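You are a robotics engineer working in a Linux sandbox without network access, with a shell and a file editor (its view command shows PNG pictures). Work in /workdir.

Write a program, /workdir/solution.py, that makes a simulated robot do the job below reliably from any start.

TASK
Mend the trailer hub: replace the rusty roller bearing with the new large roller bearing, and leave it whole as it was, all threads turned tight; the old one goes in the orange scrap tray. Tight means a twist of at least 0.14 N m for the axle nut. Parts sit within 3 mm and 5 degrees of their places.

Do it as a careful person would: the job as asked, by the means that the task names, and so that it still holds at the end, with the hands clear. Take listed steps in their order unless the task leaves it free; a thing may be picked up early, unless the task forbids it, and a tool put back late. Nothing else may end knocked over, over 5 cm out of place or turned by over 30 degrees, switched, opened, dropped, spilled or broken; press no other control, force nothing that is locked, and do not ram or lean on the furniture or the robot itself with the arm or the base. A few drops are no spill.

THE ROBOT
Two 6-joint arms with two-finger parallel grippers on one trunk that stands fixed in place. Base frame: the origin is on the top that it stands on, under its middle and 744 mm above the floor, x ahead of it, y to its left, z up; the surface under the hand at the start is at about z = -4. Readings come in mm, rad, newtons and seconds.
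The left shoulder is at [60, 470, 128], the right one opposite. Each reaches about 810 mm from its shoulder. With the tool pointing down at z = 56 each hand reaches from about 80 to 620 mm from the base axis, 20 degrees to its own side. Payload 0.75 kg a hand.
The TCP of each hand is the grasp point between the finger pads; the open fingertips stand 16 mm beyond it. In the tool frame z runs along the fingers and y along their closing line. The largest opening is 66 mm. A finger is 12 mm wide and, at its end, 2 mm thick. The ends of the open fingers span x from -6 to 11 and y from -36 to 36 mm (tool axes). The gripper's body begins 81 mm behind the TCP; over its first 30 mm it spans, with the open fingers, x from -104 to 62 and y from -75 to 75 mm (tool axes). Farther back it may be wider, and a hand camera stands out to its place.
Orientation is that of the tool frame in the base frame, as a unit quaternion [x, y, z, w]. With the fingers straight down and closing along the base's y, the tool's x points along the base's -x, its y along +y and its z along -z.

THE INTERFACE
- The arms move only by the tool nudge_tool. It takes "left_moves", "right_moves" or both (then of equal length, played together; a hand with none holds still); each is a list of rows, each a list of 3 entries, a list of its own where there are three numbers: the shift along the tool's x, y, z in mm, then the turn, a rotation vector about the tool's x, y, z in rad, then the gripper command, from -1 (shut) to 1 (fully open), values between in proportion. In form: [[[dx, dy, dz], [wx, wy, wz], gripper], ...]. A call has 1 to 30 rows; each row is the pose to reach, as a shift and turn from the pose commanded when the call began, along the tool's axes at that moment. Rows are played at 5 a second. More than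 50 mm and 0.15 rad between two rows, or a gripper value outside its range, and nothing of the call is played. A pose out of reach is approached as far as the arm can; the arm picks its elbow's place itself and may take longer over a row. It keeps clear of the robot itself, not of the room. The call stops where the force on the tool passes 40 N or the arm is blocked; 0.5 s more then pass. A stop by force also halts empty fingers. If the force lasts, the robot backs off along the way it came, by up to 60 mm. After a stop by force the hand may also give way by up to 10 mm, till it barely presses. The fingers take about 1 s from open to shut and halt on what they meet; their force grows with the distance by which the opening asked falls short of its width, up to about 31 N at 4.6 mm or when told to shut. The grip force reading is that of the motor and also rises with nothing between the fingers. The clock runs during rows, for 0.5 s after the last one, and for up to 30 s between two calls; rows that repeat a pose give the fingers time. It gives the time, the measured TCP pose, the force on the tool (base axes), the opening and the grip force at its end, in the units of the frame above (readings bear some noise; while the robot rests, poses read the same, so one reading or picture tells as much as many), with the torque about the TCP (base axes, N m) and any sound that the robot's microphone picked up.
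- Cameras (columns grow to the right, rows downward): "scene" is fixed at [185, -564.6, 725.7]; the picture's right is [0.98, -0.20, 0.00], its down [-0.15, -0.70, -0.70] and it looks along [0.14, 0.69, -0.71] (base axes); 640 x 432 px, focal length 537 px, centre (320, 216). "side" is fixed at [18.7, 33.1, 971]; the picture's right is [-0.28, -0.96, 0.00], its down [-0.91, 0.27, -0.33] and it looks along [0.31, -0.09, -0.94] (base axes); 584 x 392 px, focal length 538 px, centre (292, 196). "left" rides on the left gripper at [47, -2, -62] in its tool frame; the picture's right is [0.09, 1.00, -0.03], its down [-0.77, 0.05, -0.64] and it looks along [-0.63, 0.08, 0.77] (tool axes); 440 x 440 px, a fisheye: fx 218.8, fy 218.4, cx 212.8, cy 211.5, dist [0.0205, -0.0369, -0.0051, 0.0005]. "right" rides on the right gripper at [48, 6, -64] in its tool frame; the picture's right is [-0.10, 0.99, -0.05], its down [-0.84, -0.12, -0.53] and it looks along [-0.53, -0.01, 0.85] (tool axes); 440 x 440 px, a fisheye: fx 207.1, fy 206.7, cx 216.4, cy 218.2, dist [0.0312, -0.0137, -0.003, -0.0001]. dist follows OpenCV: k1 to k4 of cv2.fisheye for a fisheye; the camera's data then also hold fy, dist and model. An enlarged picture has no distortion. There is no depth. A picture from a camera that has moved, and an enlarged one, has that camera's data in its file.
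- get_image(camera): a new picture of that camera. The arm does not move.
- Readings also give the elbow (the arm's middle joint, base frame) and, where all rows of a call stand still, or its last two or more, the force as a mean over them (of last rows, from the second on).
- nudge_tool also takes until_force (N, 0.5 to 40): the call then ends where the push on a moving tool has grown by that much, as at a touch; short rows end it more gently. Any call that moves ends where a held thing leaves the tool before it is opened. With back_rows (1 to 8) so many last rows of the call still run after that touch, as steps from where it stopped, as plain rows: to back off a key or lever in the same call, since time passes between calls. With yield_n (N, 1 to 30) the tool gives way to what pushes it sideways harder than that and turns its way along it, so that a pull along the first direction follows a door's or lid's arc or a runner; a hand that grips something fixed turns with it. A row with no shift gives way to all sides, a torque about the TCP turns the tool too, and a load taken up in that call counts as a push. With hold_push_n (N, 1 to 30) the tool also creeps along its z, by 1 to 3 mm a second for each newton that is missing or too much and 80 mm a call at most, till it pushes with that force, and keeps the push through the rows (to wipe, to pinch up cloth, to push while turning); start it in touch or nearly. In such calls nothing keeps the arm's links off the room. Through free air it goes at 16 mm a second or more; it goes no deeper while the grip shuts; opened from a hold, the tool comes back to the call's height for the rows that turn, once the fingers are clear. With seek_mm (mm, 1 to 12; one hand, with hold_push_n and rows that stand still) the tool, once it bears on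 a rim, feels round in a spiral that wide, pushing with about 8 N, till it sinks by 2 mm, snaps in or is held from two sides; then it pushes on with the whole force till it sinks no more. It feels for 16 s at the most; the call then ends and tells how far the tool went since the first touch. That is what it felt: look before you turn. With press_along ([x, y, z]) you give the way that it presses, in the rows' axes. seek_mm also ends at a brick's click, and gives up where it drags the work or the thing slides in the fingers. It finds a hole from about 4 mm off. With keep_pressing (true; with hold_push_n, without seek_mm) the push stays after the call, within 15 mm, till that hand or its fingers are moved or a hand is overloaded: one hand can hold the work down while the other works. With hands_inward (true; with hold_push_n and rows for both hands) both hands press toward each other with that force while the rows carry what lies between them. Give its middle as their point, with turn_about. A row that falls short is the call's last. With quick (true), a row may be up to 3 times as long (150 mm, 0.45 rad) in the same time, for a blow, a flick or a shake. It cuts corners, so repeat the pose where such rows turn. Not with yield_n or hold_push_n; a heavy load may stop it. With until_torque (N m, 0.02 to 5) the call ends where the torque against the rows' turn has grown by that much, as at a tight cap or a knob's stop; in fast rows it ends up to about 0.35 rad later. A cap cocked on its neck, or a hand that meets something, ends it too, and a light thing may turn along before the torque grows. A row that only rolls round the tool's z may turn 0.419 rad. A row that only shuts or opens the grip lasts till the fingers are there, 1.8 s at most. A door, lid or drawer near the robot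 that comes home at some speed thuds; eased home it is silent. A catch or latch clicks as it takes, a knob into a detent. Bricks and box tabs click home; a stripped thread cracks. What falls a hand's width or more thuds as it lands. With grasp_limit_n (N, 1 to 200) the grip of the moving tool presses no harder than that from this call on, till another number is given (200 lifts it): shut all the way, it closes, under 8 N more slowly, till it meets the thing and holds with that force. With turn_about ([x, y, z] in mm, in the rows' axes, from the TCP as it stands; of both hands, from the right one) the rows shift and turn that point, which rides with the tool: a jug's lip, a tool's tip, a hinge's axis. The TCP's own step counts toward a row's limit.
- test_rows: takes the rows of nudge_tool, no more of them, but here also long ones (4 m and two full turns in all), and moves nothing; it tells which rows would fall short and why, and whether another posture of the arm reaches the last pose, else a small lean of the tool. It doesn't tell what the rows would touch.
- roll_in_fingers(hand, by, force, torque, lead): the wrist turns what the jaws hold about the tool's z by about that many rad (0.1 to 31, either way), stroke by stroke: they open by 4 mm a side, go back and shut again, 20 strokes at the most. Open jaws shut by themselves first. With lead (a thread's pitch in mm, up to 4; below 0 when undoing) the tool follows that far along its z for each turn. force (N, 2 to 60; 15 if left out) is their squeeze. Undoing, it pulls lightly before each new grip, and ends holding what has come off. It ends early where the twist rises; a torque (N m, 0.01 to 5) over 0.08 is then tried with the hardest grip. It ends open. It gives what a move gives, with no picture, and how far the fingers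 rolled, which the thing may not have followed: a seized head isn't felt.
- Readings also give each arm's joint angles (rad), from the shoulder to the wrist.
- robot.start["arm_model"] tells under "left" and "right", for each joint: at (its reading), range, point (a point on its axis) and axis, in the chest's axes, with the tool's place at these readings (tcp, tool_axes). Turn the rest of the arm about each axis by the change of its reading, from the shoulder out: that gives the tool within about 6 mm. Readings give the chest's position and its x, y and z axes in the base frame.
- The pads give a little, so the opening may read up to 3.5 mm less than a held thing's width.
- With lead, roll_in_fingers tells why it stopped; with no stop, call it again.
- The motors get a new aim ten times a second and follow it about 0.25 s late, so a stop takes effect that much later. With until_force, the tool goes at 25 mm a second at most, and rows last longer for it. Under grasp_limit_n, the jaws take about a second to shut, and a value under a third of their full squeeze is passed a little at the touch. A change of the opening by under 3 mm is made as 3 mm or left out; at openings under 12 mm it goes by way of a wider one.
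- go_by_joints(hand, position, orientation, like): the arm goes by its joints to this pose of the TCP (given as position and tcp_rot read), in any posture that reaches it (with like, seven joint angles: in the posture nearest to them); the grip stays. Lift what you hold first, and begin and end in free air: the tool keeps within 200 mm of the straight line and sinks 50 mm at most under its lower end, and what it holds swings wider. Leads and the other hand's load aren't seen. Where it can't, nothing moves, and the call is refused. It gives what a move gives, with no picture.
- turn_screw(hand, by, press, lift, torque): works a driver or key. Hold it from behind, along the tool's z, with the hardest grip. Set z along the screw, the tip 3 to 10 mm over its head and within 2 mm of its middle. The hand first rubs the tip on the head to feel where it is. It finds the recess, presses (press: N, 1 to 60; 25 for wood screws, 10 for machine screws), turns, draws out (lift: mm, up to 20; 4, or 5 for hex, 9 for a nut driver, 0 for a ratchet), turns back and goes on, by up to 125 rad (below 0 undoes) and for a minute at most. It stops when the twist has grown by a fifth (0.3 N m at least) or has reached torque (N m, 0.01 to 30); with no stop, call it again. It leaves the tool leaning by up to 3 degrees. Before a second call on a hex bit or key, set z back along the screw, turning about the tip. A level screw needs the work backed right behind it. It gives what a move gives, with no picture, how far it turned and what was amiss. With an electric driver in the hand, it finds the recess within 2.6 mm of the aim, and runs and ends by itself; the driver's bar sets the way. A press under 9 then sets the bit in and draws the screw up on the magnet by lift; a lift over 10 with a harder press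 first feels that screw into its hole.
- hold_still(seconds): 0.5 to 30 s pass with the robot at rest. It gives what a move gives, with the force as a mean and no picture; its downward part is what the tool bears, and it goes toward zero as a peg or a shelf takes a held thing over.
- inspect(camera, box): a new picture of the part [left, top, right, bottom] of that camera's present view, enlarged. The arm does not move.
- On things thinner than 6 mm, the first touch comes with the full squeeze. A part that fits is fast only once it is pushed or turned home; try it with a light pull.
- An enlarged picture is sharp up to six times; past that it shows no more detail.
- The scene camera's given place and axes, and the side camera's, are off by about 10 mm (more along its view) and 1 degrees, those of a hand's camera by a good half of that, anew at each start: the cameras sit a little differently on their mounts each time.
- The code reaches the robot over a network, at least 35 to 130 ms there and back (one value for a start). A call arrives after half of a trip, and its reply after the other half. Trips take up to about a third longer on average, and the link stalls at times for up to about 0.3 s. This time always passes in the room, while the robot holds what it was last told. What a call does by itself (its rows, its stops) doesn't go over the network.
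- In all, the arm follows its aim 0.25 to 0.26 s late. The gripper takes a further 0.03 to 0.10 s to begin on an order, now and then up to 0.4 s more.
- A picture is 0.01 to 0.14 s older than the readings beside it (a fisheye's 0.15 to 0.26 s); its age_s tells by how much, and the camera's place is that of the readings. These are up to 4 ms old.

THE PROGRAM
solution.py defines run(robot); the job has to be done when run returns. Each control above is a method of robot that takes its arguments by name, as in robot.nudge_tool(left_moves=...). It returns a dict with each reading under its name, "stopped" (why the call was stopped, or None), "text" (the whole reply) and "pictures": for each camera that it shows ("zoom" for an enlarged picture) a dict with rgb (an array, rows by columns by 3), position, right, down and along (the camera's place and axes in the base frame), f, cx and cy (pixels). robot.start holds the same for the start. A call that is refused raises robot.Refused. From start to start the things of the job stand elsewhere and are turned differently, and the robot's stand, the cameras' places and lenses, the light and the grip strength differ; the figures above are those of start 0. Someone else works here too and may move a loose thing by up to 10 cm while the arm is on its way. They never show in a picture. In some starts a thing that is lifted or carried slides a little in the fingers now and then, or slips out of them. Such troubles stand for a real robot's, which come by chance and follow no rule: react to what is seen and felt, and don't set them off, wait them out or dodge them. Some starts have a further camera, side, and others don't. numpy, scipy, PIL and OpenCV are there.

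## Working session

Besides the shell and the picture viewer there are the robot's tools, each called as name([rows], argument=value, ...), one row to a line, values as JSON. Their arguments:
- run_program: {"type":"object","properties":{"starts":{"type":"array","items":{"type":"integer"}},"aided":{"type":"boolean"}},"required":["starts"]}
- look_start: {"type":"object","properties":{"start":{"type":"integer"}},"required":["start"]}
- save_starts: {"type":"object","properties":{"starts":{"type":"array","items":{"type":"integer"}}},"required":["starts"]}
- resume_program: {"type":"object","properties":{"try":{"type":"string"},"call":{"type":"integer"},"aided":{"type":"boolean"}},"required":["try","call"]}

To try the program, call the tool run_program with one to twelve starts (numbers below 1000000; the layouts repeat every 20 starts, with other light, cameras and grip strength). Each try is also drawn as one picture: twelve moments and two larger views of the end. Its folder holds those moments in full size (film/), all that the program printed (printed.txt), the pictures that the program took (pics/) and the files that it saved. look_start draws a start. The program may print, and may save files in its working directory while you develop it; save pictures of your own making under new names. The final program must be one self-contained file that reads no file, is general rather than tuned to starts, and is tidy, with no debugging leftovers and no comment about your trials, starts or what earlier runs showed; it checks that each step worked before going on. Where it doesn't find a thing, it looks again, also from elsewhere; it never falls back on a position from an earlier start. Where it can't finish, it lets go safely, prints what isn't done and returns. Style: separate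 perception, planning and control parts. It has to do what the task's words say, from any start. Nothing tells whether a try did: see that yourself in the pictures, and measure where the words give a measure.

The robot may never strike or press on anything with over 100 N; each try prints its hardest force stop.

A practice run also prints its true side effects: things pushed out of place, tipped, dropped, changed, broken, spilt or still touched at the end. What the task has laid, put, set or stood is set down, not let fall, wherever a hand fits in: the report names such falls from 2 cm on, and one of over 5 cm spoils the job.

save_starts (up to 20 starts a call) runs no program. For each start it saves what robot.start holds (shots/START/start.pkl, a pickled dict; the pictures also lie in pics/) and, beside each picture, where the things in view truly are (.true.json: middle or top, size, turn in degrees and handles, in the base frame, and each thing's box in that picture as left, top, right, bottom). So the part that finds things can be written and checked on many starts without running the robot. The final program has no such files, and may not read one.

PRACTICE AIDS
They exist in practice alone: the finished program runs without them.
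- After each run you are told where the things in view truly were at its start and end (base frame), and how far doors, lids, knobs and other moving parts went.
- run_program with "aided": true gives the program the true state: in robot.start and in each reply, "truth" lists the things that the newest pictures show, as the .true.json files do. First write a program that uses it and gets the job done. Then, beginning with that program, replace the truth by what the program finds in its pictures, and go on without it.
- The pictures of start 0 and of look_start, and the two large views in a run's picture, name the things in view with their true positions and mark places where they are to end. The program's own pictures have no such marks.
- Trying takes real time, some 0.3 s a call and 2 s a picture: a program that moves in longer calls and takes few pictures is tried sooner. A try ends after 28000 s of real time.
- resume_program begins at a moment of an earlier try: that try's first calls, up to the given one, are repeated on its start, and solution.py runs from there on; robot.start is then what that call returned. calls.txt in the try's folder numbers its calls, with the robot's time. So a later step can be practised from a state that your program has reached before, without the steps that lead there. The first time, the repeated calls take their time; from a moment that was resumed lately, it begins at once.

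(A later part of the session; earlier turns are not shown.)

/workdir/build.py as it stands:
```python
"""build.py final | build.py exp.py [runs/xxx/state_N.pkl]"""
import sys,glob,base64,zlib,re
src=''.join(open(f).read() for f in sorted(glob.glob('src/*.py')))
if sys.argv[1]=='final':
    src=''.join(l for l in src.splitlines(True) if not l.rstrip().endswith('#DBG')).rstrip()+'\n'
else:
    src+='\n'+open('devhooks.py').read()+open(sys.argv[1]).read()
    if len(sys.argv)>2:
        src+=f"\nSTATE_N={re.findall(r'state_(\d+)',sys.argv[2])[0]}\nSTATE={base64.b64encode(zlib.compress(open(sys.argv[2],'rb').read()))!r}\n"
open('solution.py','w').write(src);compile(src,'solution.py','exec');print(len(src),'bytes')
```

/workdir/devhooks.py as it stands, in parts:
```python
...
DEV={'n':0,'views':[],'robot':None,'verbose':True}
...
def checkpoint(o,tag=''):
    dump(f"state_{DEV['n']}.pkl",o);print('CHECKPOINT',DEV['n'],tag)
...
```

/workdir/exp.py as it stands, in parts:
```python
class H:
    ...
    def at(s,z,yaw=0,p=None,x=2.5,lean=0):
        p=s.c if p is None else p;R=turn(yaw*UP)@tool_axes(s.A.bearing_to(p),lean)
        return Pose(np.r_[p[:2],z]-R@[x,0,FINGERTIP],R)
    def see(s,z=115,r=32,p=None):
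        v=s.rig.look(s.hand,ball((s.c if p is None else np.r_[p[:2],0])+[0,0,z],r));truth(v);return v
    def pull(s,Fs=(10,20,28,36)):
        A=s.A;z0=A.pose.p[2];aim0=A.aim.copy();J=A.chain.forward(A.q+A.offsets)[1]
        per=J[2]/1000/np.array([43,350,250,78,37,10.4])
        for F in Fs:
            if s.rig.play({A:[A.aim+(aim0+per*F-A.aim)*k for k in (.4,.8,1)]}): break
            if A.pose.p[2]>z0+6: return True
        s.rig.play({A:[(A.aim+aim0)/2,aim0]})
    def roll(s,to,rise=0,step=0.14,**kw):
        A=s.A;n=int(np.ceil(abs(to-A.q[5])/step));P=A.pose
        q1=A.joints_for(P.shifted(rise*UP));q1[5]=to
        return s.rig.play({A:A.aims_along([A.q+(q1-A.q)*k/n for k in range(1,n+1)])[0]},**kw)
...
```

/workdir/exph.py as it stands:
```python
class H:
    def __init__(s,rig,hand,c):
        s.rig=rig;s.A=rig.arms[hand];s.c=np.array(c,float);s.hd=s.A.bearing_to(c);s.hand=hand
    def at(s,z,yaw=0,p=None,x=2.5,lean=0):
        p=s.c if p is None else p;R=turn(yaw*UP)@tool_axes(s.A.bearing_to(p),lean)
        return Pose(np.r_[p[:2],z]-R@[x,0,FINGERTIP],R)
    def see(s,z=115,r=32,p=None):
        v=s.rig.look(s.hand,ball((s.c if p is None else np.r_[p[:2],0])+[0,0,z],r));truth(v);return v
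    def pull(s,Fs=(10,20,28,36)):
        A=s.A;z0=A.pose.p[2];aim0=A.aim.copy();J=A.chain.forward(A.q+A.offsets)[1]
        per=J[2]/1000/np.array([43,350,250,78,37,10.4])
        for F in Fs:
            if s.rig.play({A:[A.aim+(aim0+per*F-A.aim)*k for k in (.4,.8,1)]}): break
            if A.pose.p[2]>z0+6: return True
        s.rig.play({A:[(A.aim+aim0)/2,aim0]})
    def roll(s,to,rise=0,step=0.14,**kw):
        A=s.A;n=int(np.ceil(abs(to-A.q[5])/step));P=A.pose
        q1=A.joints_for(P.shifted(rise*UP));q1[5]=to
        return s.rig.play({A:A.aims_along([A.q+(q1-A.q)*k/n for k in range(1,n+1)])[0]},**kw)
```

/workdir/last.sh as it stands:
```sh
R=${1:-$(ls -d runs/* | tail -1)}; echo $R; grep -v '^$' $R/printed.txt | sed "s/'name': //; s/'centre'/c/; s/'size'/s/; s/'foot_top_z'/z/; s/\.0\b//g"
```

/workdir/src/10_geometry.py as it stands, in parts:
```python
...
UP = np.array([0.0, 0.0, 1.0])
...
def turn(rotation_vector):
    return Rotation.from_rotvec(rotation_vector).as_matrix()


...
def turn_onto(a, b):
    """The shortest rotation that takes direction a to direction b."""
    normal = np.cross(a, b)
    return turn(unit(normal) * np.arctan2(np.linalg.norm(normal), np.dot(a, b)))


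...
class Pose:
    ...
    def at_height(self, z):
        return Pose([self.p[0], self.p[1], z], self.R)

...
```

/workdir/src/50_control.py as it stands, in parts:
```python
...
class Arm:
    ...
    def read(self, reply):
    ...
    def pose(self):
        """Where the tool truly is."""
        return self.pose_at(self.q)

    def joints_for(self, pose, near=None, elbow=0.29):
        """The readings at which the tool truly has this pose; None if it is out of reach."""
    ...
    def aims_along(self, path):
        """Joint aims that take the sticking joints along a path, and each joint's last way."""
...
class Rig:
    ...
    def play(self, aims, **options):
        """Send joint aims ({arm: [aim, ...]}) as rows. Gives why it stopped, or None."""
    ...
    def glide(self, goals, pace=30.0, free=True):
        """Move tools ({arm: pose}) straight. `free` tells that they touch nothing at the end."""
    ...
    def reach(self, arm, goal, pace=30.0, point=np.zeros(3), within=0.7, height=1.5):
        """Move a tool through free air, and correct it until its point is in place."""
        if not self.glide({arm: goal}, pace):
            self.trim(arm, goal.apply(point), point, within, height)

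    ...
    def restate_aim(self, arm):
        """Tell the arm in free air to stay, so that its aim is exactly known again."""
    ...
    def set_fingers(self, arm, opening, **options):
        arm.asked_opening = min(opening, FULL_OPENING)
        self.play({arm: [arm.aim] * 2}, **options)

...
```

resume_program(try="006_start5", call=112, aided=true)

```text
start 5: the program ran to its end; ended at 247 s after 98 calls; force stops 0; side effects: hb cap is still touched; picture: runs/020_start5/film.png
truly, at the start (base frame, mm): large roller bearing middle [241.0, -108.0, 6.0], turned 22.0 degrees; trailer hub middle [341.0, -11.0, 69.0], turned -87.0 degrees; dust cap middle [341.0, -11.0, 116.0], turned -87.0 degrees; scrap top [327.0, 224.0, 2.0], turned -55.0 degrees; orange scrap tray middle [327.0, 224.0, 12.0], turned -55.0 degrees; trailer hub leaflet middle [576.0, 71.0, 121.0], turned -80.0 degrees; orange blade fuse middle [265.0, -361.0, 21.0], turned -132.0 degrees; green blade fuse middle [296.0, -389.0, 21.0], turned -132.0 degrees; green blade fuse middle [226.0, -405.0, 21.0], turned -132.0 degrees; orange blade fuse middle [327.0, -417.0, 21.0], turned -132.0 degrees; yellow blade fuse middle [257.0, -433.0, 21.0], turned -132.0 degrees; fuse stand middle [292.0, -425.0, 7.0], turned -132.0 degrees; blue blade fuse middle [358.0, -444.0, 21.0], turned -132.0 degrees; red blade fuse middle [288.0, -460.0, 21.0], turned -132.0 degrees
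truly, at the end (base frame, mm): large roller bearing middle [241.0, -108.0, 6.0], turned 22.0 degrees; trailer hub middle [341.0, -11.0, 69.0], turned -87.0 degrees; small roller bearing middle [341.0, -11.0, 99.0], turned -87.0 degrees; axle washer middle [342.0, -10.0, 110.0], turned -89.0 degrees; axle nut middle [341.0, -11.0, 119.0], turned -87.0 degrees; dust cap middle [339.0, -11.0, 162.0], turned -130.0 degrees; scrap top [327.0, 224.0, 2.0], turned -55.0 degrees; trailer hub leaflet middle [576.0, 71.0, 121.0], turned -80.0 degrees; orange scrap tray middle [327.0, 224.0, 12.0], turned -55.0 degrees; orange blade fuse middle [265.0, -361.0, 21.0], turned -132.0 degrees; green blade fuse middle [296.0, -389.0, 21.0], turned -132.0 degrees; orange blade fuse middle [327.0, -417.0, 21.0], turned -132.0 degrees; green blade fuse middle [226.0, -405.0, 21.0], turned -132.0 degrees
```

```bash
cd /workdir && bash last.sh | sed 's/large [^|]*|//;s/trailer hub [^|]*|//;s/small [^|]*|//;s/axle washer [^|]*|//'
```

```text
runs/020_start5
  [113] 130.4 r go_by0 p=[340.7 -10.9 170.7] ax=[-0.1 -0.3] q6=-0.02 F=[1 3 1] Tz=0 w=66.1 g=0.1 
  [114] 131.6 r nudge3 p=[345.9  -6.6 156.3] ax=[-0.  -0.2] q6=-0.03 F=[1 3 2] Tz=-0.02 w=66.1 g=0 
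     trim 4 miss [ 0.1 -0.5  0.5]
  [119] 137.2 r nudge9 p=[345.1  -6.6 132.3] ax=[-0.1  0.2] q6=-0.03 F=[5 7 0] Tz=0.01 w=66.1 g=0.1 
     trim 1 miss [ 0.3  0.4 -1.3]
  [121] 139.3 r nudge2 p=[346.5  -8.  131. ] ax=[-0.1  0.1] q6=-0.03 F=[4 9 0] Tz=0.02 w=49.3 g=32.9 
  [122] 140.5 r nudge3 p=[346.6  -8.  139. ] ax=[0.1 0.5] q6=-0.03 F=[ 1  3 -2] Tz=0.05 w=49.3 g=33.4 {'heard': 'pop'}
  [123] 142.5 r nudge7 p=[346.3  -8.3 178.5] ax=[0.4 0.3] q6=-0.02 F=[ -7 -11  -4] Tz=0 w=49.3 g=32.8 
     trim 2 miss [ 0.1  0.1 -0.6]
   TRUTH     dust cap [340,-11,161] z[144,178] d51 y-87 t0
CHECKPOINT 127 
YAW 0
  [128] 146.6 r nudge3 p=[345.2  -7.2 168. ] ax=[0.1 0.3] q6=-0.03 F=[ 6 12  3] Tz=0 w=49.3 g=33.2 
  [129] 149.2 r nudge10 p=[344.7  -5.8 134.8] ax=[0.4 0.6] q6=-0.03 F=[5 9 7] Tz=-0.01 w=49.3 g=33.1 
  [130] 151.6 r nudge9 p=[345.1  -5.  134.7] ax=[1.  1.8] q6=-0.02 F=[-1  2 22] Tz=-0.03 w=49.3 g=32.8 
   TRUTH   dust cap [340,-8,120] z[102,137] d51 y-87 t1
  [133] 154 r nudge3 p=[345.   -7.9 137.5] ax=[0.2 0.2] q6=-0.02 F=[-7 -9 -3] Tz=0.02 w=49.3 g=32.4 
  [134] 155.2 r nudge3 p=[346.8  -6.7 143.6] ax=[0.4 0.7] q6=-0.02 F=[-5 -8 -3] Tz=-0.04 w=49.3 g=33.3 
  [135] 157.2 r nudge7 p=[345.6  -9.2 177.2] ax=[0.2 0.1] q6=-0.03 F=[ -6 -10  -4] Tz=-0.02 w=49.3 g=33.1 
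   TRUTH     dust cap [340,-12,162] z[144,181] d51 y-87 t2
YAW -10
  [138] 159.8 r nudge4 p=[345.5  -8.3 167.8] ax=[-0.1 -0.1] q6=0.14 F=[ 1  2 -1] Tz=0.04 w=49.3 g=32.3 
  [139] 162.4 r nudge10 p=[346.6  -7.7 132.5] ax=[0.2 0.4] q6=0.15 F=[6 9 4] Tz=-0.02 w=49.3 g=32.8 
  [140] 164.6 r nudge8 p=[346.4  -7.8 132.3] ax=[0.9 1.3] q6=0.15 F=[ 1  0 21] Tz=0.04 w=49.3 g=32.4 
   TRUTH   dust cap [341,-11,116] z[99,134] d51 y-97 t1
  [143] 166.6 r nudge1 p=[347.   -7.9 130.6] ax=[ 0.1 -0.1] q6=0.15 F=[-4 -9 -5] Tz=-0.08 w=49.3 g=33.3 
  [144] 167.8 r nudge3 p=[347.2  -8.  130.6] ax=[-0.2 -0.5] q6=0.15 F=[ -8 -16 -14] Tz=0.02 w=49.3 g=32.7 
  [145] 169 r nudge3 p=[347.1  -8.  130.6] ax=[-0.3 -0.6] q6=0.15 F=[ -2  -7 -14] Tz=0.05 w=49.3 g=33 
  [146] 170.3 r nudge3 p=[347.7  -4.6 138.8] ax=[0.5 0.5] q6=0.15 F=[-1 -3 -3] Tz=0.01 w=49.3 g=32.2 {'heard': 'pop'}
  [147] 172.5 r nudge7 p=[346.   -7.8 176.4] ax=[-0.   0.1] q6=0.15 F=[-5 -8 -3] Tz=-0.01 w=49 g=32.6 
   TRUTH     dust cap [340,-11,162] z[144,180] d51 y-96 t2
YAW -20
  [150] 175.2 r nudge4 p=[347.4  -8.  167.2] ax=[0.2 0. ] q6=0.32 F=[ 7 12  4] Tz=0.05 w=49 g=32.5 
     trim 3 miss [ 0.7 -0.1 -0.3]
  [154] 180.3 r nudge10 p=[347.2  -8.4 132.2] ax=[0.4 0.3] q6=0.33 F=[7 8 3] Tz=-0.01 w=49 g=32.5 
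  [155] 182.5 r nudge8 p=[347.3  -8.1 131.4] ax=[0.9 1.1] q6=0.32 F=[ 2  2 20] Tz=0.01 w=49 g=32.3 
   TRUTH   dust cap [341,-11,116] z[99,133] d51 y-106 t0
  [158] 184.9 r nudge3 p=[347.4  -8.4 130.8] ax=[0.1 0.1] q6=0.32 F=[-3 -7 -6] Tz=-0.1 w=49 g=32.8 
  [159] 186.2 r nudge3 p=[347.4  -8.4 130.8] ax=[-0.1 -0.1] q6=0.32 F=[ -2  -6 -11] Tz=-0.09 w=49 g=32.2 
  [160] 187.4 r nudge3 p=[347.5  -8.4 130.8] ax=[-0.1 -0.2] q6=0.32 F=[ -8 -15 -23] Tz=-0.03 w=49 g=32.6 
  [161] 188.6 r nudge3 p=[348.4  -5.7 141.6] ax=[0.7 1. ] q6=0.32 F=[4 5 0] Tz=0.03 w=49 g=32.7 {'heard': 'pop'}
  [162] 190.6 r nudge7 p=[345.4  -8.  177.3] ax=[-0.1  0.2] q6=0.32 F=[ -6 -10  -4] Tz=-0.01 w=49 g=32.9 
   TRUTH     dust cap [339,-10,163] z[145,180] d51 y-105 t0
YAW -30
  [165] 193.2 r nudge4 p=[345.8  -8.9 167.4] ax=[ 0.  -0.1] q6=0.49 F=[ 1  4 -1] Tz=0.04 w=49 g=32.4 
  [166] 195.8 r nudge10 p=[347.5  -9.6 132.7] ax=[0.3 0.3] q6=0.50 F=[5 9 4] Tz=0.03 w=49 g=32.5 
  [167] 198 r nudge8 p=[347.8  -8.5 131.4] ax=[0.7 1.1] q6=0.50 F=[ 2  3 20] Tz=0 w=49 g=32.5 
   TRUTH   dust cap [341,-10,117] z[100,134] d51 y-115 t0
  [170] 200.4 r nudge3 p=[347.3  -9.  132.8] ax=[0.3 0.2] q6=0.50 F=[-4 -8 -3] Tz=0 w=49 g=31.9 
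  [171] 201.6 r nudge3 p=[347.   -7.6 137.4] ax=[0.3 0.5] q6=0.50 F=[-3 -7 -4] Tz=0.02 w=49 g=32.1 
  [172] 202.8 r nudge3 p=[348.8  -5.  144. ] ax=[0.9 1.3] q6=0.50 F=[-2 -4 -4] Tz=0.01 w=49 g=32.2 
  [173] 204.8 r nudge7 p=[346.6  -8.5 176.9] ax=[0. 0.] q6=0.50 F=[-5 -7 -3] Tz=0.01 w=49 g=32.4 
   TRUTH     dust cap [339,-10,162] z[145,180] d51 y-115 t1
YAW -40
  [176] 207.7 r nudge4 p=[346.4  -7.9 167.7] ax=[-0.   0.1] q6=0.67 F=[ 7 11  4] Tz=-0.03 w=49 g=32.3 
     trim 11 miss [ 0.  -0.5 -1.4]
  [188] 219.4 r nudge10 p=[346.1  -8.4 133.7] ax=[0.3 0.5] q6=0.67 F=[7 9 5] Tz=-0.03 w=49 g=31.8 
  [189] 221.6 r nudge8 p=[347.8  -9.7 130.5] ax=[0.7 1.1] q6=0.67 F=[ 0  2 19] Tz=-0.03 w=49 g=31.9 {'heard': 'snap'}
   TRUTH   dust cap [341,-11,116] z[99,133] d51 y-124 t0
  [192] 224 r nudge3 p=[347.9  -9.6 130.4] ax=[0.3 0.5] q6=0.67 F=[-3 -7 -5] Tz=-0.01 w=49 g=32.1 
  [193] 225.2 r nudge3 p=[347.9  -9.6 130.6] ax=[-0. -0.] q6=0.67 F=[ -2  -4 -10] Tz=0.07 w=49 g=31.9 
  [194] 226.4 r nudge3 p=[347.9  -9.7 130.7] ax=[-0. -0.] q6=0.68 F=[ -1  -4 -16] Tz=0.02 w=49 g=31.5 
  [195] 227.6 r nudge3 p=[348.4  -6.5 139. ] ax=[0.7 1. ] q6=0.67 F=[-2 -2 -4] Tz=0 w=49 g=31.6 {'heard': 'pop'}
  [196] 229.6 r nudge7 p=[345.2  -9.2 178.3] ax=[0.1 0.1] q6=0.67 F=[ -6 -10  -5] Tz=-0.05 w=49 g=31.5 
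   TRUTH     dust cap [338,-10,164] z[147,181] d51 y-124 t0
YAW -50
  [199] 232.2 r nudge4 p=[347.   -9.8 169.9] ax=[-0.2  0.1] q6=0.84 F=[ 6 11  4] Tz=-0.01 w=49 g=31.3 
  [200] 235 r nudge11 p=[346.7 -10.1 133.3] ax=[0.2 0.3] q6=0.85 F=[5 6 6] Tz=0.02 w=48.7 g=31.2 
  [201] 237.2 r nudge8 p=[347.9 -10.3 130.1] ax=[1.  1.1] q6=0.85 F=[ 0  2 21] Tz=-0.07 w=48.7 g=31.1 {'heard': 'snap'}
   TRUTH   dust cap [341,-11,116] z[99,133] d51 y-132 t0
  [204] 239.7 r nudge3 p=[348.1 -10.2 130. ] ax=[0. 0.] q6=0.85 F=[ -4 -11  -5] Tz=-0.06 w=48.7 g=30.4 
  [205] 240.9 r nudge3 p=[348.2 -10.  130.1] ax=[-0.1 -0.1] q6=0.85 F=[ 0 -4 -3] Tz=-0.09 w=48.4 g=30.3 
  [206] 242.1 r nudge3 p=[348.1 -10.2 130.1] ax=[-0.1 -0.2] q6=0.85 F=[ -3  -8 -12] Tz=-0.01 w=48.4 g=30.8 
  [207] 243.3 r nudge3 p=[349.5  -7.4 140.6] ax=[0.6 1. ] q6=0.85 F=[-2 -6 -6] Tz=0 w=48.4 g=29.9 {'heard': 'pop'}
  [208] 245.3 r nudge7 p=[346.3 -10.1 176.3] ax=[-0.1 -0.2] q6=0.85 F=[ -6 -10  -4] Tz=0.01 w=48.4 g=30.3 
   TRUTH    dust cap [339,-11,162] z[144,180] d51 y-130 t1
..........
```

```bash
cd /workdir && cat exph.py - > exp.py <<'E'
def experiment(robot,rig):
    h=H(rig,'left',[374.1,107,0]);A=h.A
    rig.restate_aim(A)
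    rig.reach(A,h.at(140,x=0));rig.reach(A,h.at(112,x=0),4);checkpoint(rig)
    for k in range(7):
        DEV['verbose']=False
        h.roll(2.7);rig.set_fingers(A,0)
        DEV['verbose']=True
        if k==0:
            for a in (2.65,2.6,2.5,2.3): h.roll(a)
        h.roll(-2.7,2.2)
        off=h.pull((10,18,24,30));h.see()
        if off: break
        rig.set_fingers(A,62)
    rig.reach(A,h.at(165,x=0,yaw=2.7),8);h.roll(0);h.see();checkpoint(rig)
E
python3 build.py exp.py runs/006_start1/state_99.pkl; cat > brief.sh <<'E'
bash last.sh $1 | sed 's/large [^|]*|//;s/trailer hub [^|]*|//;s/small [^|]*|//;s/axle washer [^|]*|//'
E
```

```text
43459 bytes
```

resume_program(try="006_start1", call=99, aided=true)

```text
start 1: the program ran to its end; ended at 144 s after 19 calls; force stops 0; side effects: the hand isn't clear of hb cap; hb nut was turned back after it was tightened; picture: runs/021_start1/film.png
truly, at the start (base frame, mm): large roller bearing middle [334.0, -152.0, 4.0], turned 0.0 degrees; trailer hub middle [372.0, 106.0, 66.0], turned -97.0 degrees; dust cap middle [372.0, 106.0, 111.0], turned -97.0 degrees; scrap top [409.0, 323.0, 0.0], turned -84.0 degrees; orange scrap tray middle [409.0, 323.0, 10.0], turned -84.0 degrees; orange blade fuse middle [199.0, -275.0, 21.0], turned -110.0 degrees; green blade fuse middle [241.0, -290.0, 21.0], turned -110.0 degrees; orange blade fuse middle [283.0, -305.0, 21.0], turned -110.0 degrees; blue blade fuse middle [325.0, -320.0, 21.0], turned -110.0 degrees; trailer hub leaflet middle [591.0, 67.0, 125.0], turned -96.0 degrees; fuse stand middle [251.0, -327.0, 6.0], turned -110.0 degrees; green blade fuse middle [178.0, -334.0, 21.0], turned -110.0 degrees; yellow blade fuse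 middle [220.0, -349.0, 21.0], turned -110.0 degrees; red blade fuse middle [262.0, -364.0, 21.0], turned -110.0 degrees; yellow blade fuse middle [304.0, -379.0, 21.0], turned -110.0 degrees
truly, at the end (base frame, mm): large roller bearing middle [334.0, -152.0, 4.0], turned 0.0 degrees; trailer hub middle [372.0, 106.0, 66.0], turned -97.0 degrees; dust cap middle [372.0, 106.0, 111.0], turned 173.0 degrees; scrap top [409.0, 323.0, 0.0], turned -84.0 degrees; trailer hub leaflet middle [591.0, 67.0, 125.0], turned -96.0 degrees; green blade fuse middle [178.0, -334.0, 21.0], turned -110.0 degrees; yellow blade fuse middle [220.0, -349.0, 21.0], turned -110.0 degrees; orange blade fuse middle [199.0, -275.0, 21.0], turned -110.0 degrees; green blade fuse middle [241.0, -290.0, 21.0], turned -110.0 degrees; red blade fuse middle [262.0, -364.0, 21.0], turned -110.0 degrees; orange blade fuse middle [283.0, -305.0, 21.0], turned -110.0 degrees; fuse stand middle [251.0, -327.0, 6.0], turned -110.0 degrees; yellow blade fuse middle [304.0, -379.0, 21.0], turned -110.0 degrees; blue blade fuse middle [325.0, -320.0, 21.0], turned -110.0 degrees; orange scrap tray middle [409.0, 323.0, 10.0], turned -84.0 degrees; fuse block leaflet middle [499.0, -601.0, 125.0], turned -106.0 degrees
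```

```bash
cd /workdir && bash brief.sh
```

```text
runs/021_start1
  [100] 116.2 l go_by0 p=[372.1 105.7 165.2] ax=[-0.1 -0. ] q6=-0.05 F=[-3  2 -2] Tz=0 w=66.1 g=0 
  [101] 117 l nudge1 p=[374.1 106.7 157.9] ax=[ 0.2 -0.1] q6=-0.05 F=[ 0 -1  2] Tz=-0.01 w=66.1 g=0 
  [102] 119.6 l nudge10 p=[374.8 107.7 128.7] ax=[ 0.1 -0.1] q6=-0.05 F=[ 1 -1  1] Tz=0.02 w=66.1 g=0 
     trim 3 miss [ 0.1  0.2 -0.3]
CHECKPOINT 105 
  [108] 128.5 l nudge1 p=[374.  106.7 126.8] ax=[-0.  0.] q6=2.66 F=[0 0 1] Tz=0.02 w=47.3 g=32.5 {'heard': 'pop'}
  [109] 129.3 l nudge1 p=[374.1 106.3 126.7] ax=[ 0.  -0.1] q6=2.60 F=[0 0 6] Tz=0.01 w=47.3 g=31.5 
  [110] 130.1 l nudge1 p=[373.9 106.  126.7] ax=[-0.  -0.1] q6=2.51 F=[-1  3  0] Tz=0.01 w=47 g=30.9 
  [111] 131 l nudge2 p=[373.6 105.7 126.6] ax=[-0.1 -0. ] q6=2.31 F=[ 2 -1  5] Tz=0.03 w=47 g=29.8 
  [112] 137.9 l nudge30 p=[392.1 117.7 127.9] ax=[1.9 0.6] q6=-1.85 F=[ 16  -1 -15] Tz=0.24 w=34.8 g=32.2 {'heard': 'snap'}
  [113] 139.1 l nudge6 p=[401.  118.  132.7] ax=[ 3.3 -0.2] q6=-2.13 F=[ 3 -2  2] Tz=-0.01 w=0 g=26 {'stopped': 'the held thing left the tool', 'heard': 'pop'}
  [114] 140.3 l nudge3 p=[400.8 115.9 133.1] ax=[ 3.4 -0.6] q6=-2.12 F=[-2  3 -3] Tz=-0.01 w=0 g=25.4 {'heard': 'snap'}
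  [115] 141.4 l nudge3 p=[400.7 114.  134.6] ax=[ 3.6 -1. ] q6=-2.13 F=[ 0  0 -3] Tz=-0.03 w=0 g=25.9 
  [116] 142.6 l nudge3 p=[403.  111.9 142.5] ax=[ 4.6 -2. ] q6=-2.13 F=[ 0  1 -4] Tz=0.03 w=0 g=25.4 
   TRUTH   dust cap [372,106,111] z[95,128] d49 y173 t0
Traceback (most recent call last):
  File "solution.py", line 816, in run
    try: experiment(robot,resumed(robot))
         ~~~~~~~~~~^^^^^^^^^^^^^^^^^^^^^^
  File "solution.py", line 862, in experiment
    rig.reach(A,h.at(165,x=0,yaw=2.7),8);h.roll(0);h.see();checkpoint(rig)
    ~~~~~~~~~^^^^^^^^^^^^^^^^^^^^^^^^^^^
  File "solution.py", line 669, in reach
    if not self.glide({arm: goal}, pace):
           ~~~~~~~~~~^^^^^^^^^^^^^^^^^^^
  File "solution.py", line 659, in glide
    plans = {arm: arm.aims_along(arm.straight_path(goal, pace)) for arm, goal in goals.items()}
                                 ~~~~~~~~~~~~~~~~~^^^^^^^^^^^^
  File "solution.py", line 622, in straight_path
    raise Failure(f"the {self.hand} hand cannot reach {np.round(goal.p)}")
<run_path>.Failure: the left hand cannot reach [374. 107. 181.]
..........
```

```bash
cd /workdir && python3 - <<'E'
s=open('exph.py').read()
s=s[:s.index('    def roll')]+'''    def roll(s,to,rise=0,step=0.14,x=3.4,**kw):
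        A=s.A;by=A.q[5]-to;n=int(np.ceil(abs(by)/step));P=A.pose;R0=turn_onto(P.axis,-UP)@P.R;path=[A.q]
        for k in range(1,n+1):
            R=turn(by*k/n*UP)@R0;path.append(A.joints_for(Pose(np.r_[s.c[:2],P.p[2]+rise*k/n]-R[:,0]*x,R),path[-1]))
        return s.rig.play({A:A.aims_along(path[1:])[0]},**kw)
'''
open('exph.py','w').write(s.replace('x=2.5','x=3.4'))
E
cat exph.py - > exp.py <<'E'
def experiment(robot,rig):
    h=H(rig,'left',[374.1,107,0]);A=h.A
    rig.reach(A,h.at(112),4)
    h.roll(1.5);rig.set_fingers(A,0)
    for to in (1.4,1.0,0,-1.5,-2.7):
        h.roll(to)
        off=h.pull((10,18,24,30,35));h.see()
        if off: break
    if off:
        rig.glide({A:A.pose.at_height(180)},8);h.roll(0);h.see();checkpoint(rig)
E
python3 build.py exp.py runs/021_start1/state_105.pkl
```

```text
43323 bytes
```

resume_program(try="021_start1", call=105, aided=true)

```text
start 1: the program ran to its end; ended at 129 s after 5 calls; force stops 0; side effects: hb cap is still touched; picture: runs/022_start1/film.png
truly, at the start (base frame, mm): large roller bearing middle [334.0, -152.0, 4.0], turned 0.0 degrees; trailer hub middle [372.0, 106.0, 66.0], turned -97.0 degrees; dust cap middle [372.0, 106.0, 111.0], turned -97.0 degrees; scrap top [409.0, 323.0, 0.0], turned -84.0 degrees; orange scrap tray middle [409.0, 323.0, 10.0], turned -84.0 degrees; orange blade fuse middle [199.0, -275.0, 21.0], turned -110.0 degrees; green blade fuse middle [241.0, -290.0, 21.0], turned -110.0 degrees; orange blade fuse middle [283.0, -305.0, 21.0], turned -110.0 degrees; blue blade fuse middle [325.0, -320.0, 21.0], turned -110.0 degrees; trailer hub leaflet middle [591.0, 67.0, 125.0], turned -96.0 degrees; fuse stand middle [251.0, -327.0, 6.0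], turned -110.0 degrees; green blade fuse middle [178.0, -334.0, 21.0], turned -110.0 degrees; yellow blade fuse middle [220.0, -349.0, 21.0], turned -110.0 degrees; red blade fuse middle [262.0, -364.0, 21.0], turned -110.0 degrees; yellow blade fuse middle [304.0, -379.0, 21.0], turned -110.0 degrees
truly, at the end (base frame, mm): large roller bearing middle [334.0, -152.0, 4.0], turned 0.0 degrees; trailer hub middle [372.0, 106.0, 66.0], turned -97.0 degrees; dust cap middle [372.0, 106.0, 111.0], turned -96.0 degrees; scrap top [409.0, 323.0, 0.0], turned -84.0 degrees; green blade fuse middle [178.0, -334.0, 21.0], turned -110.0 degrees; yellow blade fuse middle [220.0, -349.0, 21.0], turned -110.0 degrees; orange blade fuse middle [199.0, -275.0, 21.0], turned -110.0 degrees; green blade fuse middle [241.0, -290.0, 21.0], turned -110.0 degrees; red blade fuse middle [262.0, -364.0, 21.0], turned -110.0 degrees; orange blade fuse middle [283.0, -305.0, 21.0], turned -110.0 degrees; trailer hub leaflet middle [591.0, 67.0, 125.0], turned -96.0 degrees; fuse stand middle [251.0, -327.0, 6.0], turned -110.0 degrees; yellow blade fuse middle [304.0, -379.0, 21.0], turned -110.0 degrees; blue blade fuse middle [325.0, -320.0, 21.0], turned -110.0 degrees; orange scrap tray middle [409.0, 323.0, 10.0], turned -84.0 degrees; fuse block leaflet middle [499.0, -601.0, 125.0], turned -106.0 degrees
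```

```bash
cd /workdir && bash brief.sh
```

```text
runs/022_start1
  [106] 123 l nudge3 p=[375.1 105.2 128.5] ax=[-0.2  0.1] q6=-0.05 F=[-5  6 -3] Tz=-0.01 w=66.1 g=0 
     trim 2 miss [ 0.4 -0.5  0.3]
  [109] 127.5 l nudge12 p=[372.2 104.6 128.2] ax=[0.1 0.1] q6=-1.58 F=[ 6 -6  0] Tz=0 w=66.1 g=0 
  [110] 129.3 l nudge2 p=[371.3 105.2 127.6] ax=[-0.   0.2] q6=-1.59 F=[ 3 -2  0] Tz=0.04 w=47 g=32.6 {'heard': 'pop'}
Traceback (most recent call last):
  File "solution.py", line 816, in run
    try: experiment(robot,resumed(robot))
         ~~~~~~~~~~^^^^^^^^^^^^^^^^^^^^^^
  File "solution.py", line 854, in experiment
    h.roll(to)
    ~~~~~~^^^^
  File "solution.py", line 848, in roll
    return s.rig.play({A:A.aims_along(path[1:])[0]},**kw)
                         ~~~~~~~~~~~~^^^^^^^^^^
  File "solution.py", line 590, in aims_along
    moving = np.abs(wanted - q) > 0.0007
                    ~~~~~~~^~~
TypeError: unsupported operand type(s) for -: 'NoneType' and 'float'
..........
```

```bash
cd /workdir && sed -i 's/by=A.q\[5\]-to;/by=-SIDE[s.hand]*A.q[5]-to;/' exph.py exp.py && python3 build.py exp.py runs/021_start1/state_105.pkl
```

```text
43337 bytes
```

resume_program(try="021_start1", call=105, aided=true)

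```text
start 1: the program ran to its end; ended at 178 s after 50 calls; force stops 0; side effects: hb cap is still touched; hb nut was turned back after it was tightened; picture: runs/023_start1/film.png
truly, at the start (base frame, mm): large roller bearing middle [334.0, -152.0, 4.0], turned 0.0 degrees; trailer hub middle [372.0, 106.0, 66.0], turned -97.0 degrees; dust cap middle [372.0, 106.0, 111.0], turned -97.0 degrees; scrap top [409.0, 323.0, 0.0], turned -84.0 degrees; orange scrap tray middle [409.0, 323.0, 10.0], turned -84.0 degrees; orange blade fuse middle [199.0, -275.0, 21.0], turned -110.0 degrees; green blade fuse middle [241.0, -290.0, 21.0], turned -110.0 degrees; orange blade fuse middle [283.0, -305.0, 21.0], turned -110.0 degrees; blue blade fuse middle [325.0, -320.0, 21.0], turned -110.0 degrees; trailer hub leaflet middle [591.0, 67.0, 125.0], turned -96.0 degrees; fuse stand middle [251.0, -327.0, 6.0], turned -110.0 degrees; green blade fuse middle [178.0, -334.0, 21.0], turned -110.0 degrees; yellow blade fuse middle [220.0, -349.0, 21.0], turned -110.0 degrees; red blade fuse middle [262.0, -364.0, 21.0], turned -110.0 degrees; yellow blade fuse middle [304.0, -379.0, 21.0], turned -110.0 degrees
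truly, at the end (base frame, mm): large roller bearing middle [334.0, -152.0, 4.0], turned 0.0 degrees; trailer hub middle [372.0, 106.0, 66.0], turned -97.0 degrees; dust cap middle [372.0, 106.0, 114.0], turned 148.0 degrees; scrap top [409.0, 323.0, 0.0], turned -84.0 degrees; green blade fuse middle [178.0, -334.0, 21.0], turned -110.0 degrees; yellow blade fuse middle [220.0, -349.0, 21.0], turned -110.0 degrees; orange blade fuse middle [199.0, -275.0, 21.0], turned -110.0 degrees; green blade fuse middle [241.0, -290.0, 21.0], turned -110.0 degrees; red blade fuse middle [262.0, -364.0, 21.0], turned -110.0 degrees; orange blade fuse middle [283.0, -305.0, 21.0], turned -110.0 degrees; trailer hub leaflet middle [591.0, 67.0, 125.0], turned -96.0 degrees; fuse stand middle [251.0, -327.0, 6.0], turned -110.0 degrees; yellow blade fuse middle [304.0, -379.0, 21.0], turned -110.0 degrees; blue blade fuse middle [325.0, -320.0, 21.0], turned -110.0 degrees; orange scrap tray middle [409.0, 323.0, 10.0], turned -84.0 degrees; fuse block leaflet middle [499.0, -601.0, 125.0], turned -106.0 degrees
```

```bash
cd /workdir && bash brief.sh
```

```text
runs/023_start1
  [106] 123 l nudge3 p=[375.1 105.2 128.5] ax=[-0.2  0.1] q6=-0.05 F=[-5  6 -3] Tz=-0.01 w=66.1 g=0 
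     trim 2 miss [ 0.4 -0.5  0.3]
  [109] 127.3 l nudge11 p=[372.6 104.6 128.1] ax=[0.2 0.1] q6=-1.48 F=[ 6 -6  1] Tz=0 w=66.1 g=0 
  [110] 129.2 l nudge2 p=[371.9 105.3 127.3] ax=[0.1 0.2] q6=-1.49 F=[ 6 -5  1] Tz=0.03 w=47.8 g=33 {'heard': 'pop'}
  [111] 129.9 l nudge1 p=[372.2 104.8 127.7] ax=[0.1 0.2] q6=-1.40 F=[-6  8  0] Tz=-0.02 w=47.8 g=33 
  [112] 131.1 l nudge3 p=[372.4 104.6 127.8] ax=[-0.1  0.4] q6=-1.39 F=[-4  7 -5] Tz=0.01 w=47.8 g=32.6 
  [113] 132.2 l nudge3 p=[372.3 104.8 127.8] ax=[-0.2  0.5] q6=-1.39 F=[-11  14 -10] Tz=0.07 w=47.8 g=32.9 
  [114] 133.4 l nudge3 p=[372.1 104.6 128.3] ax=[-0.2  0.5] q6=-1.39 F=[-12  15 -16] Tz=-0.03 w=47.8 g=32.7 {'heard': 'snap'}
  [115] 134.6 l nudge3 p=[372.1 104.3 128.5] ax=[-0.3  0.5] q6=-1.40 F=[-14  17 -12] Tz=0.11 w=47.6 g=32.6 {'heard': 'pop'}
  [116] 135.7 l nudge3 p=[372.1 104.3 129.3] ax=[-0.4  0.5] q6=-1.40 F=[-14  19 -19] Tz=0.01 w=47.6 g=32.6 
  [117] 136.7 l nudge2 p=[372.1 104.8 129.7] ax=[-0.4  0.5] q6=-1.40 F=[-5  7 13] Tz=0.05 w=47.6 g=32.1 
   TRUTH   dust cap [372,106,111] z[95,128] d49 y-89 t0
  [120] 139.1 l nudge3 p=[373.1 103.8 129.7] ax=[-0.   0.1] q6=-1.01 F=[-4  5  0] Tz=-0.11 w=47.8 g=33.6 {'heard': 'pop'}
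  [121] 140.3 l nudge3 p=[373.1 103.6 129.7] ax=[-0.1  0.3] q6=-1.00 F=[-7  8 -1] Tz=-0.02 w=47.8 g=32.7 
  [122] 141.4 l nudge3 p=[373.1 103.5 129.8] ax=[-0.2  0.4] q6=-0.99 F=[-10  13 -16] Tz=-0.03 w=47.8 g=32.6 
  [123] 142.6 l nudge3 p=[373.2 103.4 129.9] ax=[-0.2  0.4] q6=-1.00 F=[ -9  13 -18] Tz=0.05 w=47.8 g=32.6 
  [124] 143.8 l nudge3 p=[373.4 103.4 130.2] ax=[-0.3  0.4] q6=-1.00 F=[-10  12 -14] Tz=0.05 w=47.8 g=32.5 
  [125] 144.9 l nudge3 p=[373.1 103.1 130.8] ax=[-0.3  0.4] q6=-1.00 F=[-10  14 -23] Tz=0.09 w=47.6 g=32.9 
  [126] 145.9 l nudge2 p=[373.1 103.2 131. ] ax=[-0.3  0.3] q6=-1.00 F=[-4  5 11] Tz=0.09 w=47.6 g=32.4 
   TRUTH   dust cap [372,106,112] z[95,129] d49 y-67 t0
  [129] 149.3 l nudge8 p=[376.8 104.2 131.6] ax=[-0.2 -0.1] q6=-0.01 F=[-6  6  1] Tz=-0.01 w=47.6 g=32.6 
  [130] 150.4 l nudge3 p=[377.  104.2 131.6] ax=[-0.2 -0.1] q6=-0.01 F=[ -4   6 -10] Tz=0.04 w=47.6 g=32.3 
  [131] 151.6 l nudge3 p=[377.  104.2 131.7] ax=[-0.3  0. ] q6=-0.00 F=[ -7   7 -14] Tz=0.03 w=47.6 g=32.4 
  [132] 152.8 l nudge3 p=[376.9 104.2 131.9] ax=[-0.3  0. ] q6=-0.00 F=[-10  11 -24] Tz=0.04 w=47.6 g=32.6 
  [133] 153.9 l nudge3 p=[377.2 104.1 131.8] ax=[-0.3  0.1] q6=-0.01 F=[ -9   9 -15] Tz=-0.04 w=47.6 g=32.1 
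  [134] 155.1 l nudge3 p=[377.2 103.8 132. ] ax=[-0.5  0.2] q6=-0.01 F=[-13  15 -33] Tz=0.03 w=47.6 g=31.9 
  [135] 156.1 l nudge2 p=[377.4 103.9 132. ] ax=[-0.4  0.2] q6=-0.01 F=[-1  2 10] Tz=-0.02 w=47.6 g=31.9 
   TRUTH   dust cap [372,106,113] z[96,129] d49 y-9 t0
  [138] 160 l nudge11 p=[377.6 110.1 132.5] ax=[-0.1  0.2] q6=1.49 F=[ 4 -4  2] Tz=-0.07 w=47.6 g=32.3 
  [139] 161.2 l nudge3 p=[377.4 110.1 132.5] ax=[-0.1  0.1] q6=1.49 F=[ 0  1 -7] Tz=-0.02 w=47.6 g=31.5 
  [140] 162.4 l nudge3 p=[377.5 110.2 132.5] ax=[-0.1  0.1] q6=1.49 F=[ -2   4 -12] Tz=-0.02 w=47.6 g=32.2 
  [141] 163.5 l nudge3 p=[377.5 110.2 132.5] ax=[-0.1  0.1] q6=1.49 F=[ -4   6 -14] Tz=0 w=47.6 g=32.5 
  [142] 164.7 l nudge3 p=[377.6 110.1 132.7] ax=[-0.1  0.1] q6=1.49 F=[ -2   3 -23] Tz=-0.05 w=47.6 g=31.8 
  [143] 165.8 l nudge3 p=[377.6 110.  132.7] ax=[-0.1  0.1] q6=1.50 F=[ -6   6 -26] Tz=-0.01 w=47.6 g=32.2 
  [144] 166.8 l nudge2 p=[377.5 110.2 132.7] ax=[-0.1  0.2] q6=1.50 F=[ 2 -3 -5] Tz=-0.07 w=47.6 g=32.3 
   TRUTH   dust cap [372,106,113] z[97,130] d49 y78 t0
  [147] 170.4 l nudge9 p=[372.3 111.3 133.3] ax=[-0.3  0.5] q6=2.70 F=[1 0 2] Tz=-0.06 w=47.6 g=31.5 
  [148] 171.6 l nudge3 p=[372.4 111.6 133.4] ax=[-0.2  0.5] q6=2.71 F=[-1  2 -3] Tz=-0.02 w=47.6 g=32.2 
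  [149] 172.7 l nudge3 p=[372.2 111.5 133.3] ax=[-0.2  0.5] q6=2.71 F=[ -4   5 -10] Tz=-0.04 w=47.6 g=32 
  [150] 173.9 l nudge3 p=[372.3 111.4 133.7] ax=[-0.2  0.5] q6=2.71 F=[ -2   5 -25] Tz=-0.03 w=47.6 g=31.5 
  [151] 175 l nudge3 p=[372.4 111.3 133.7] ax=[-0.2  0.5] q6=2.71 F=[ -7   9 -24] Tz=0.04 w=47.6 g=32.2 
  [152] 176.2 l nudge3 p=[372.3 111.5 133.7] ax=[-0.2  0.5] q6=2.71 F=[ -7   7 -32] Tz=-0.01 w=47.6 g=31.9 
  [153] 177.2 l nudge2 p=[372.4 111.5 133.6] ax=[-0.2  0.4] q6=2.71 F=[ 3 -2  3] Tz=-0.03 w=47.6 g=31.4 
   TRUTH   dust cap [372,106,114] z[97,131] d49 y148 t0
..........
```

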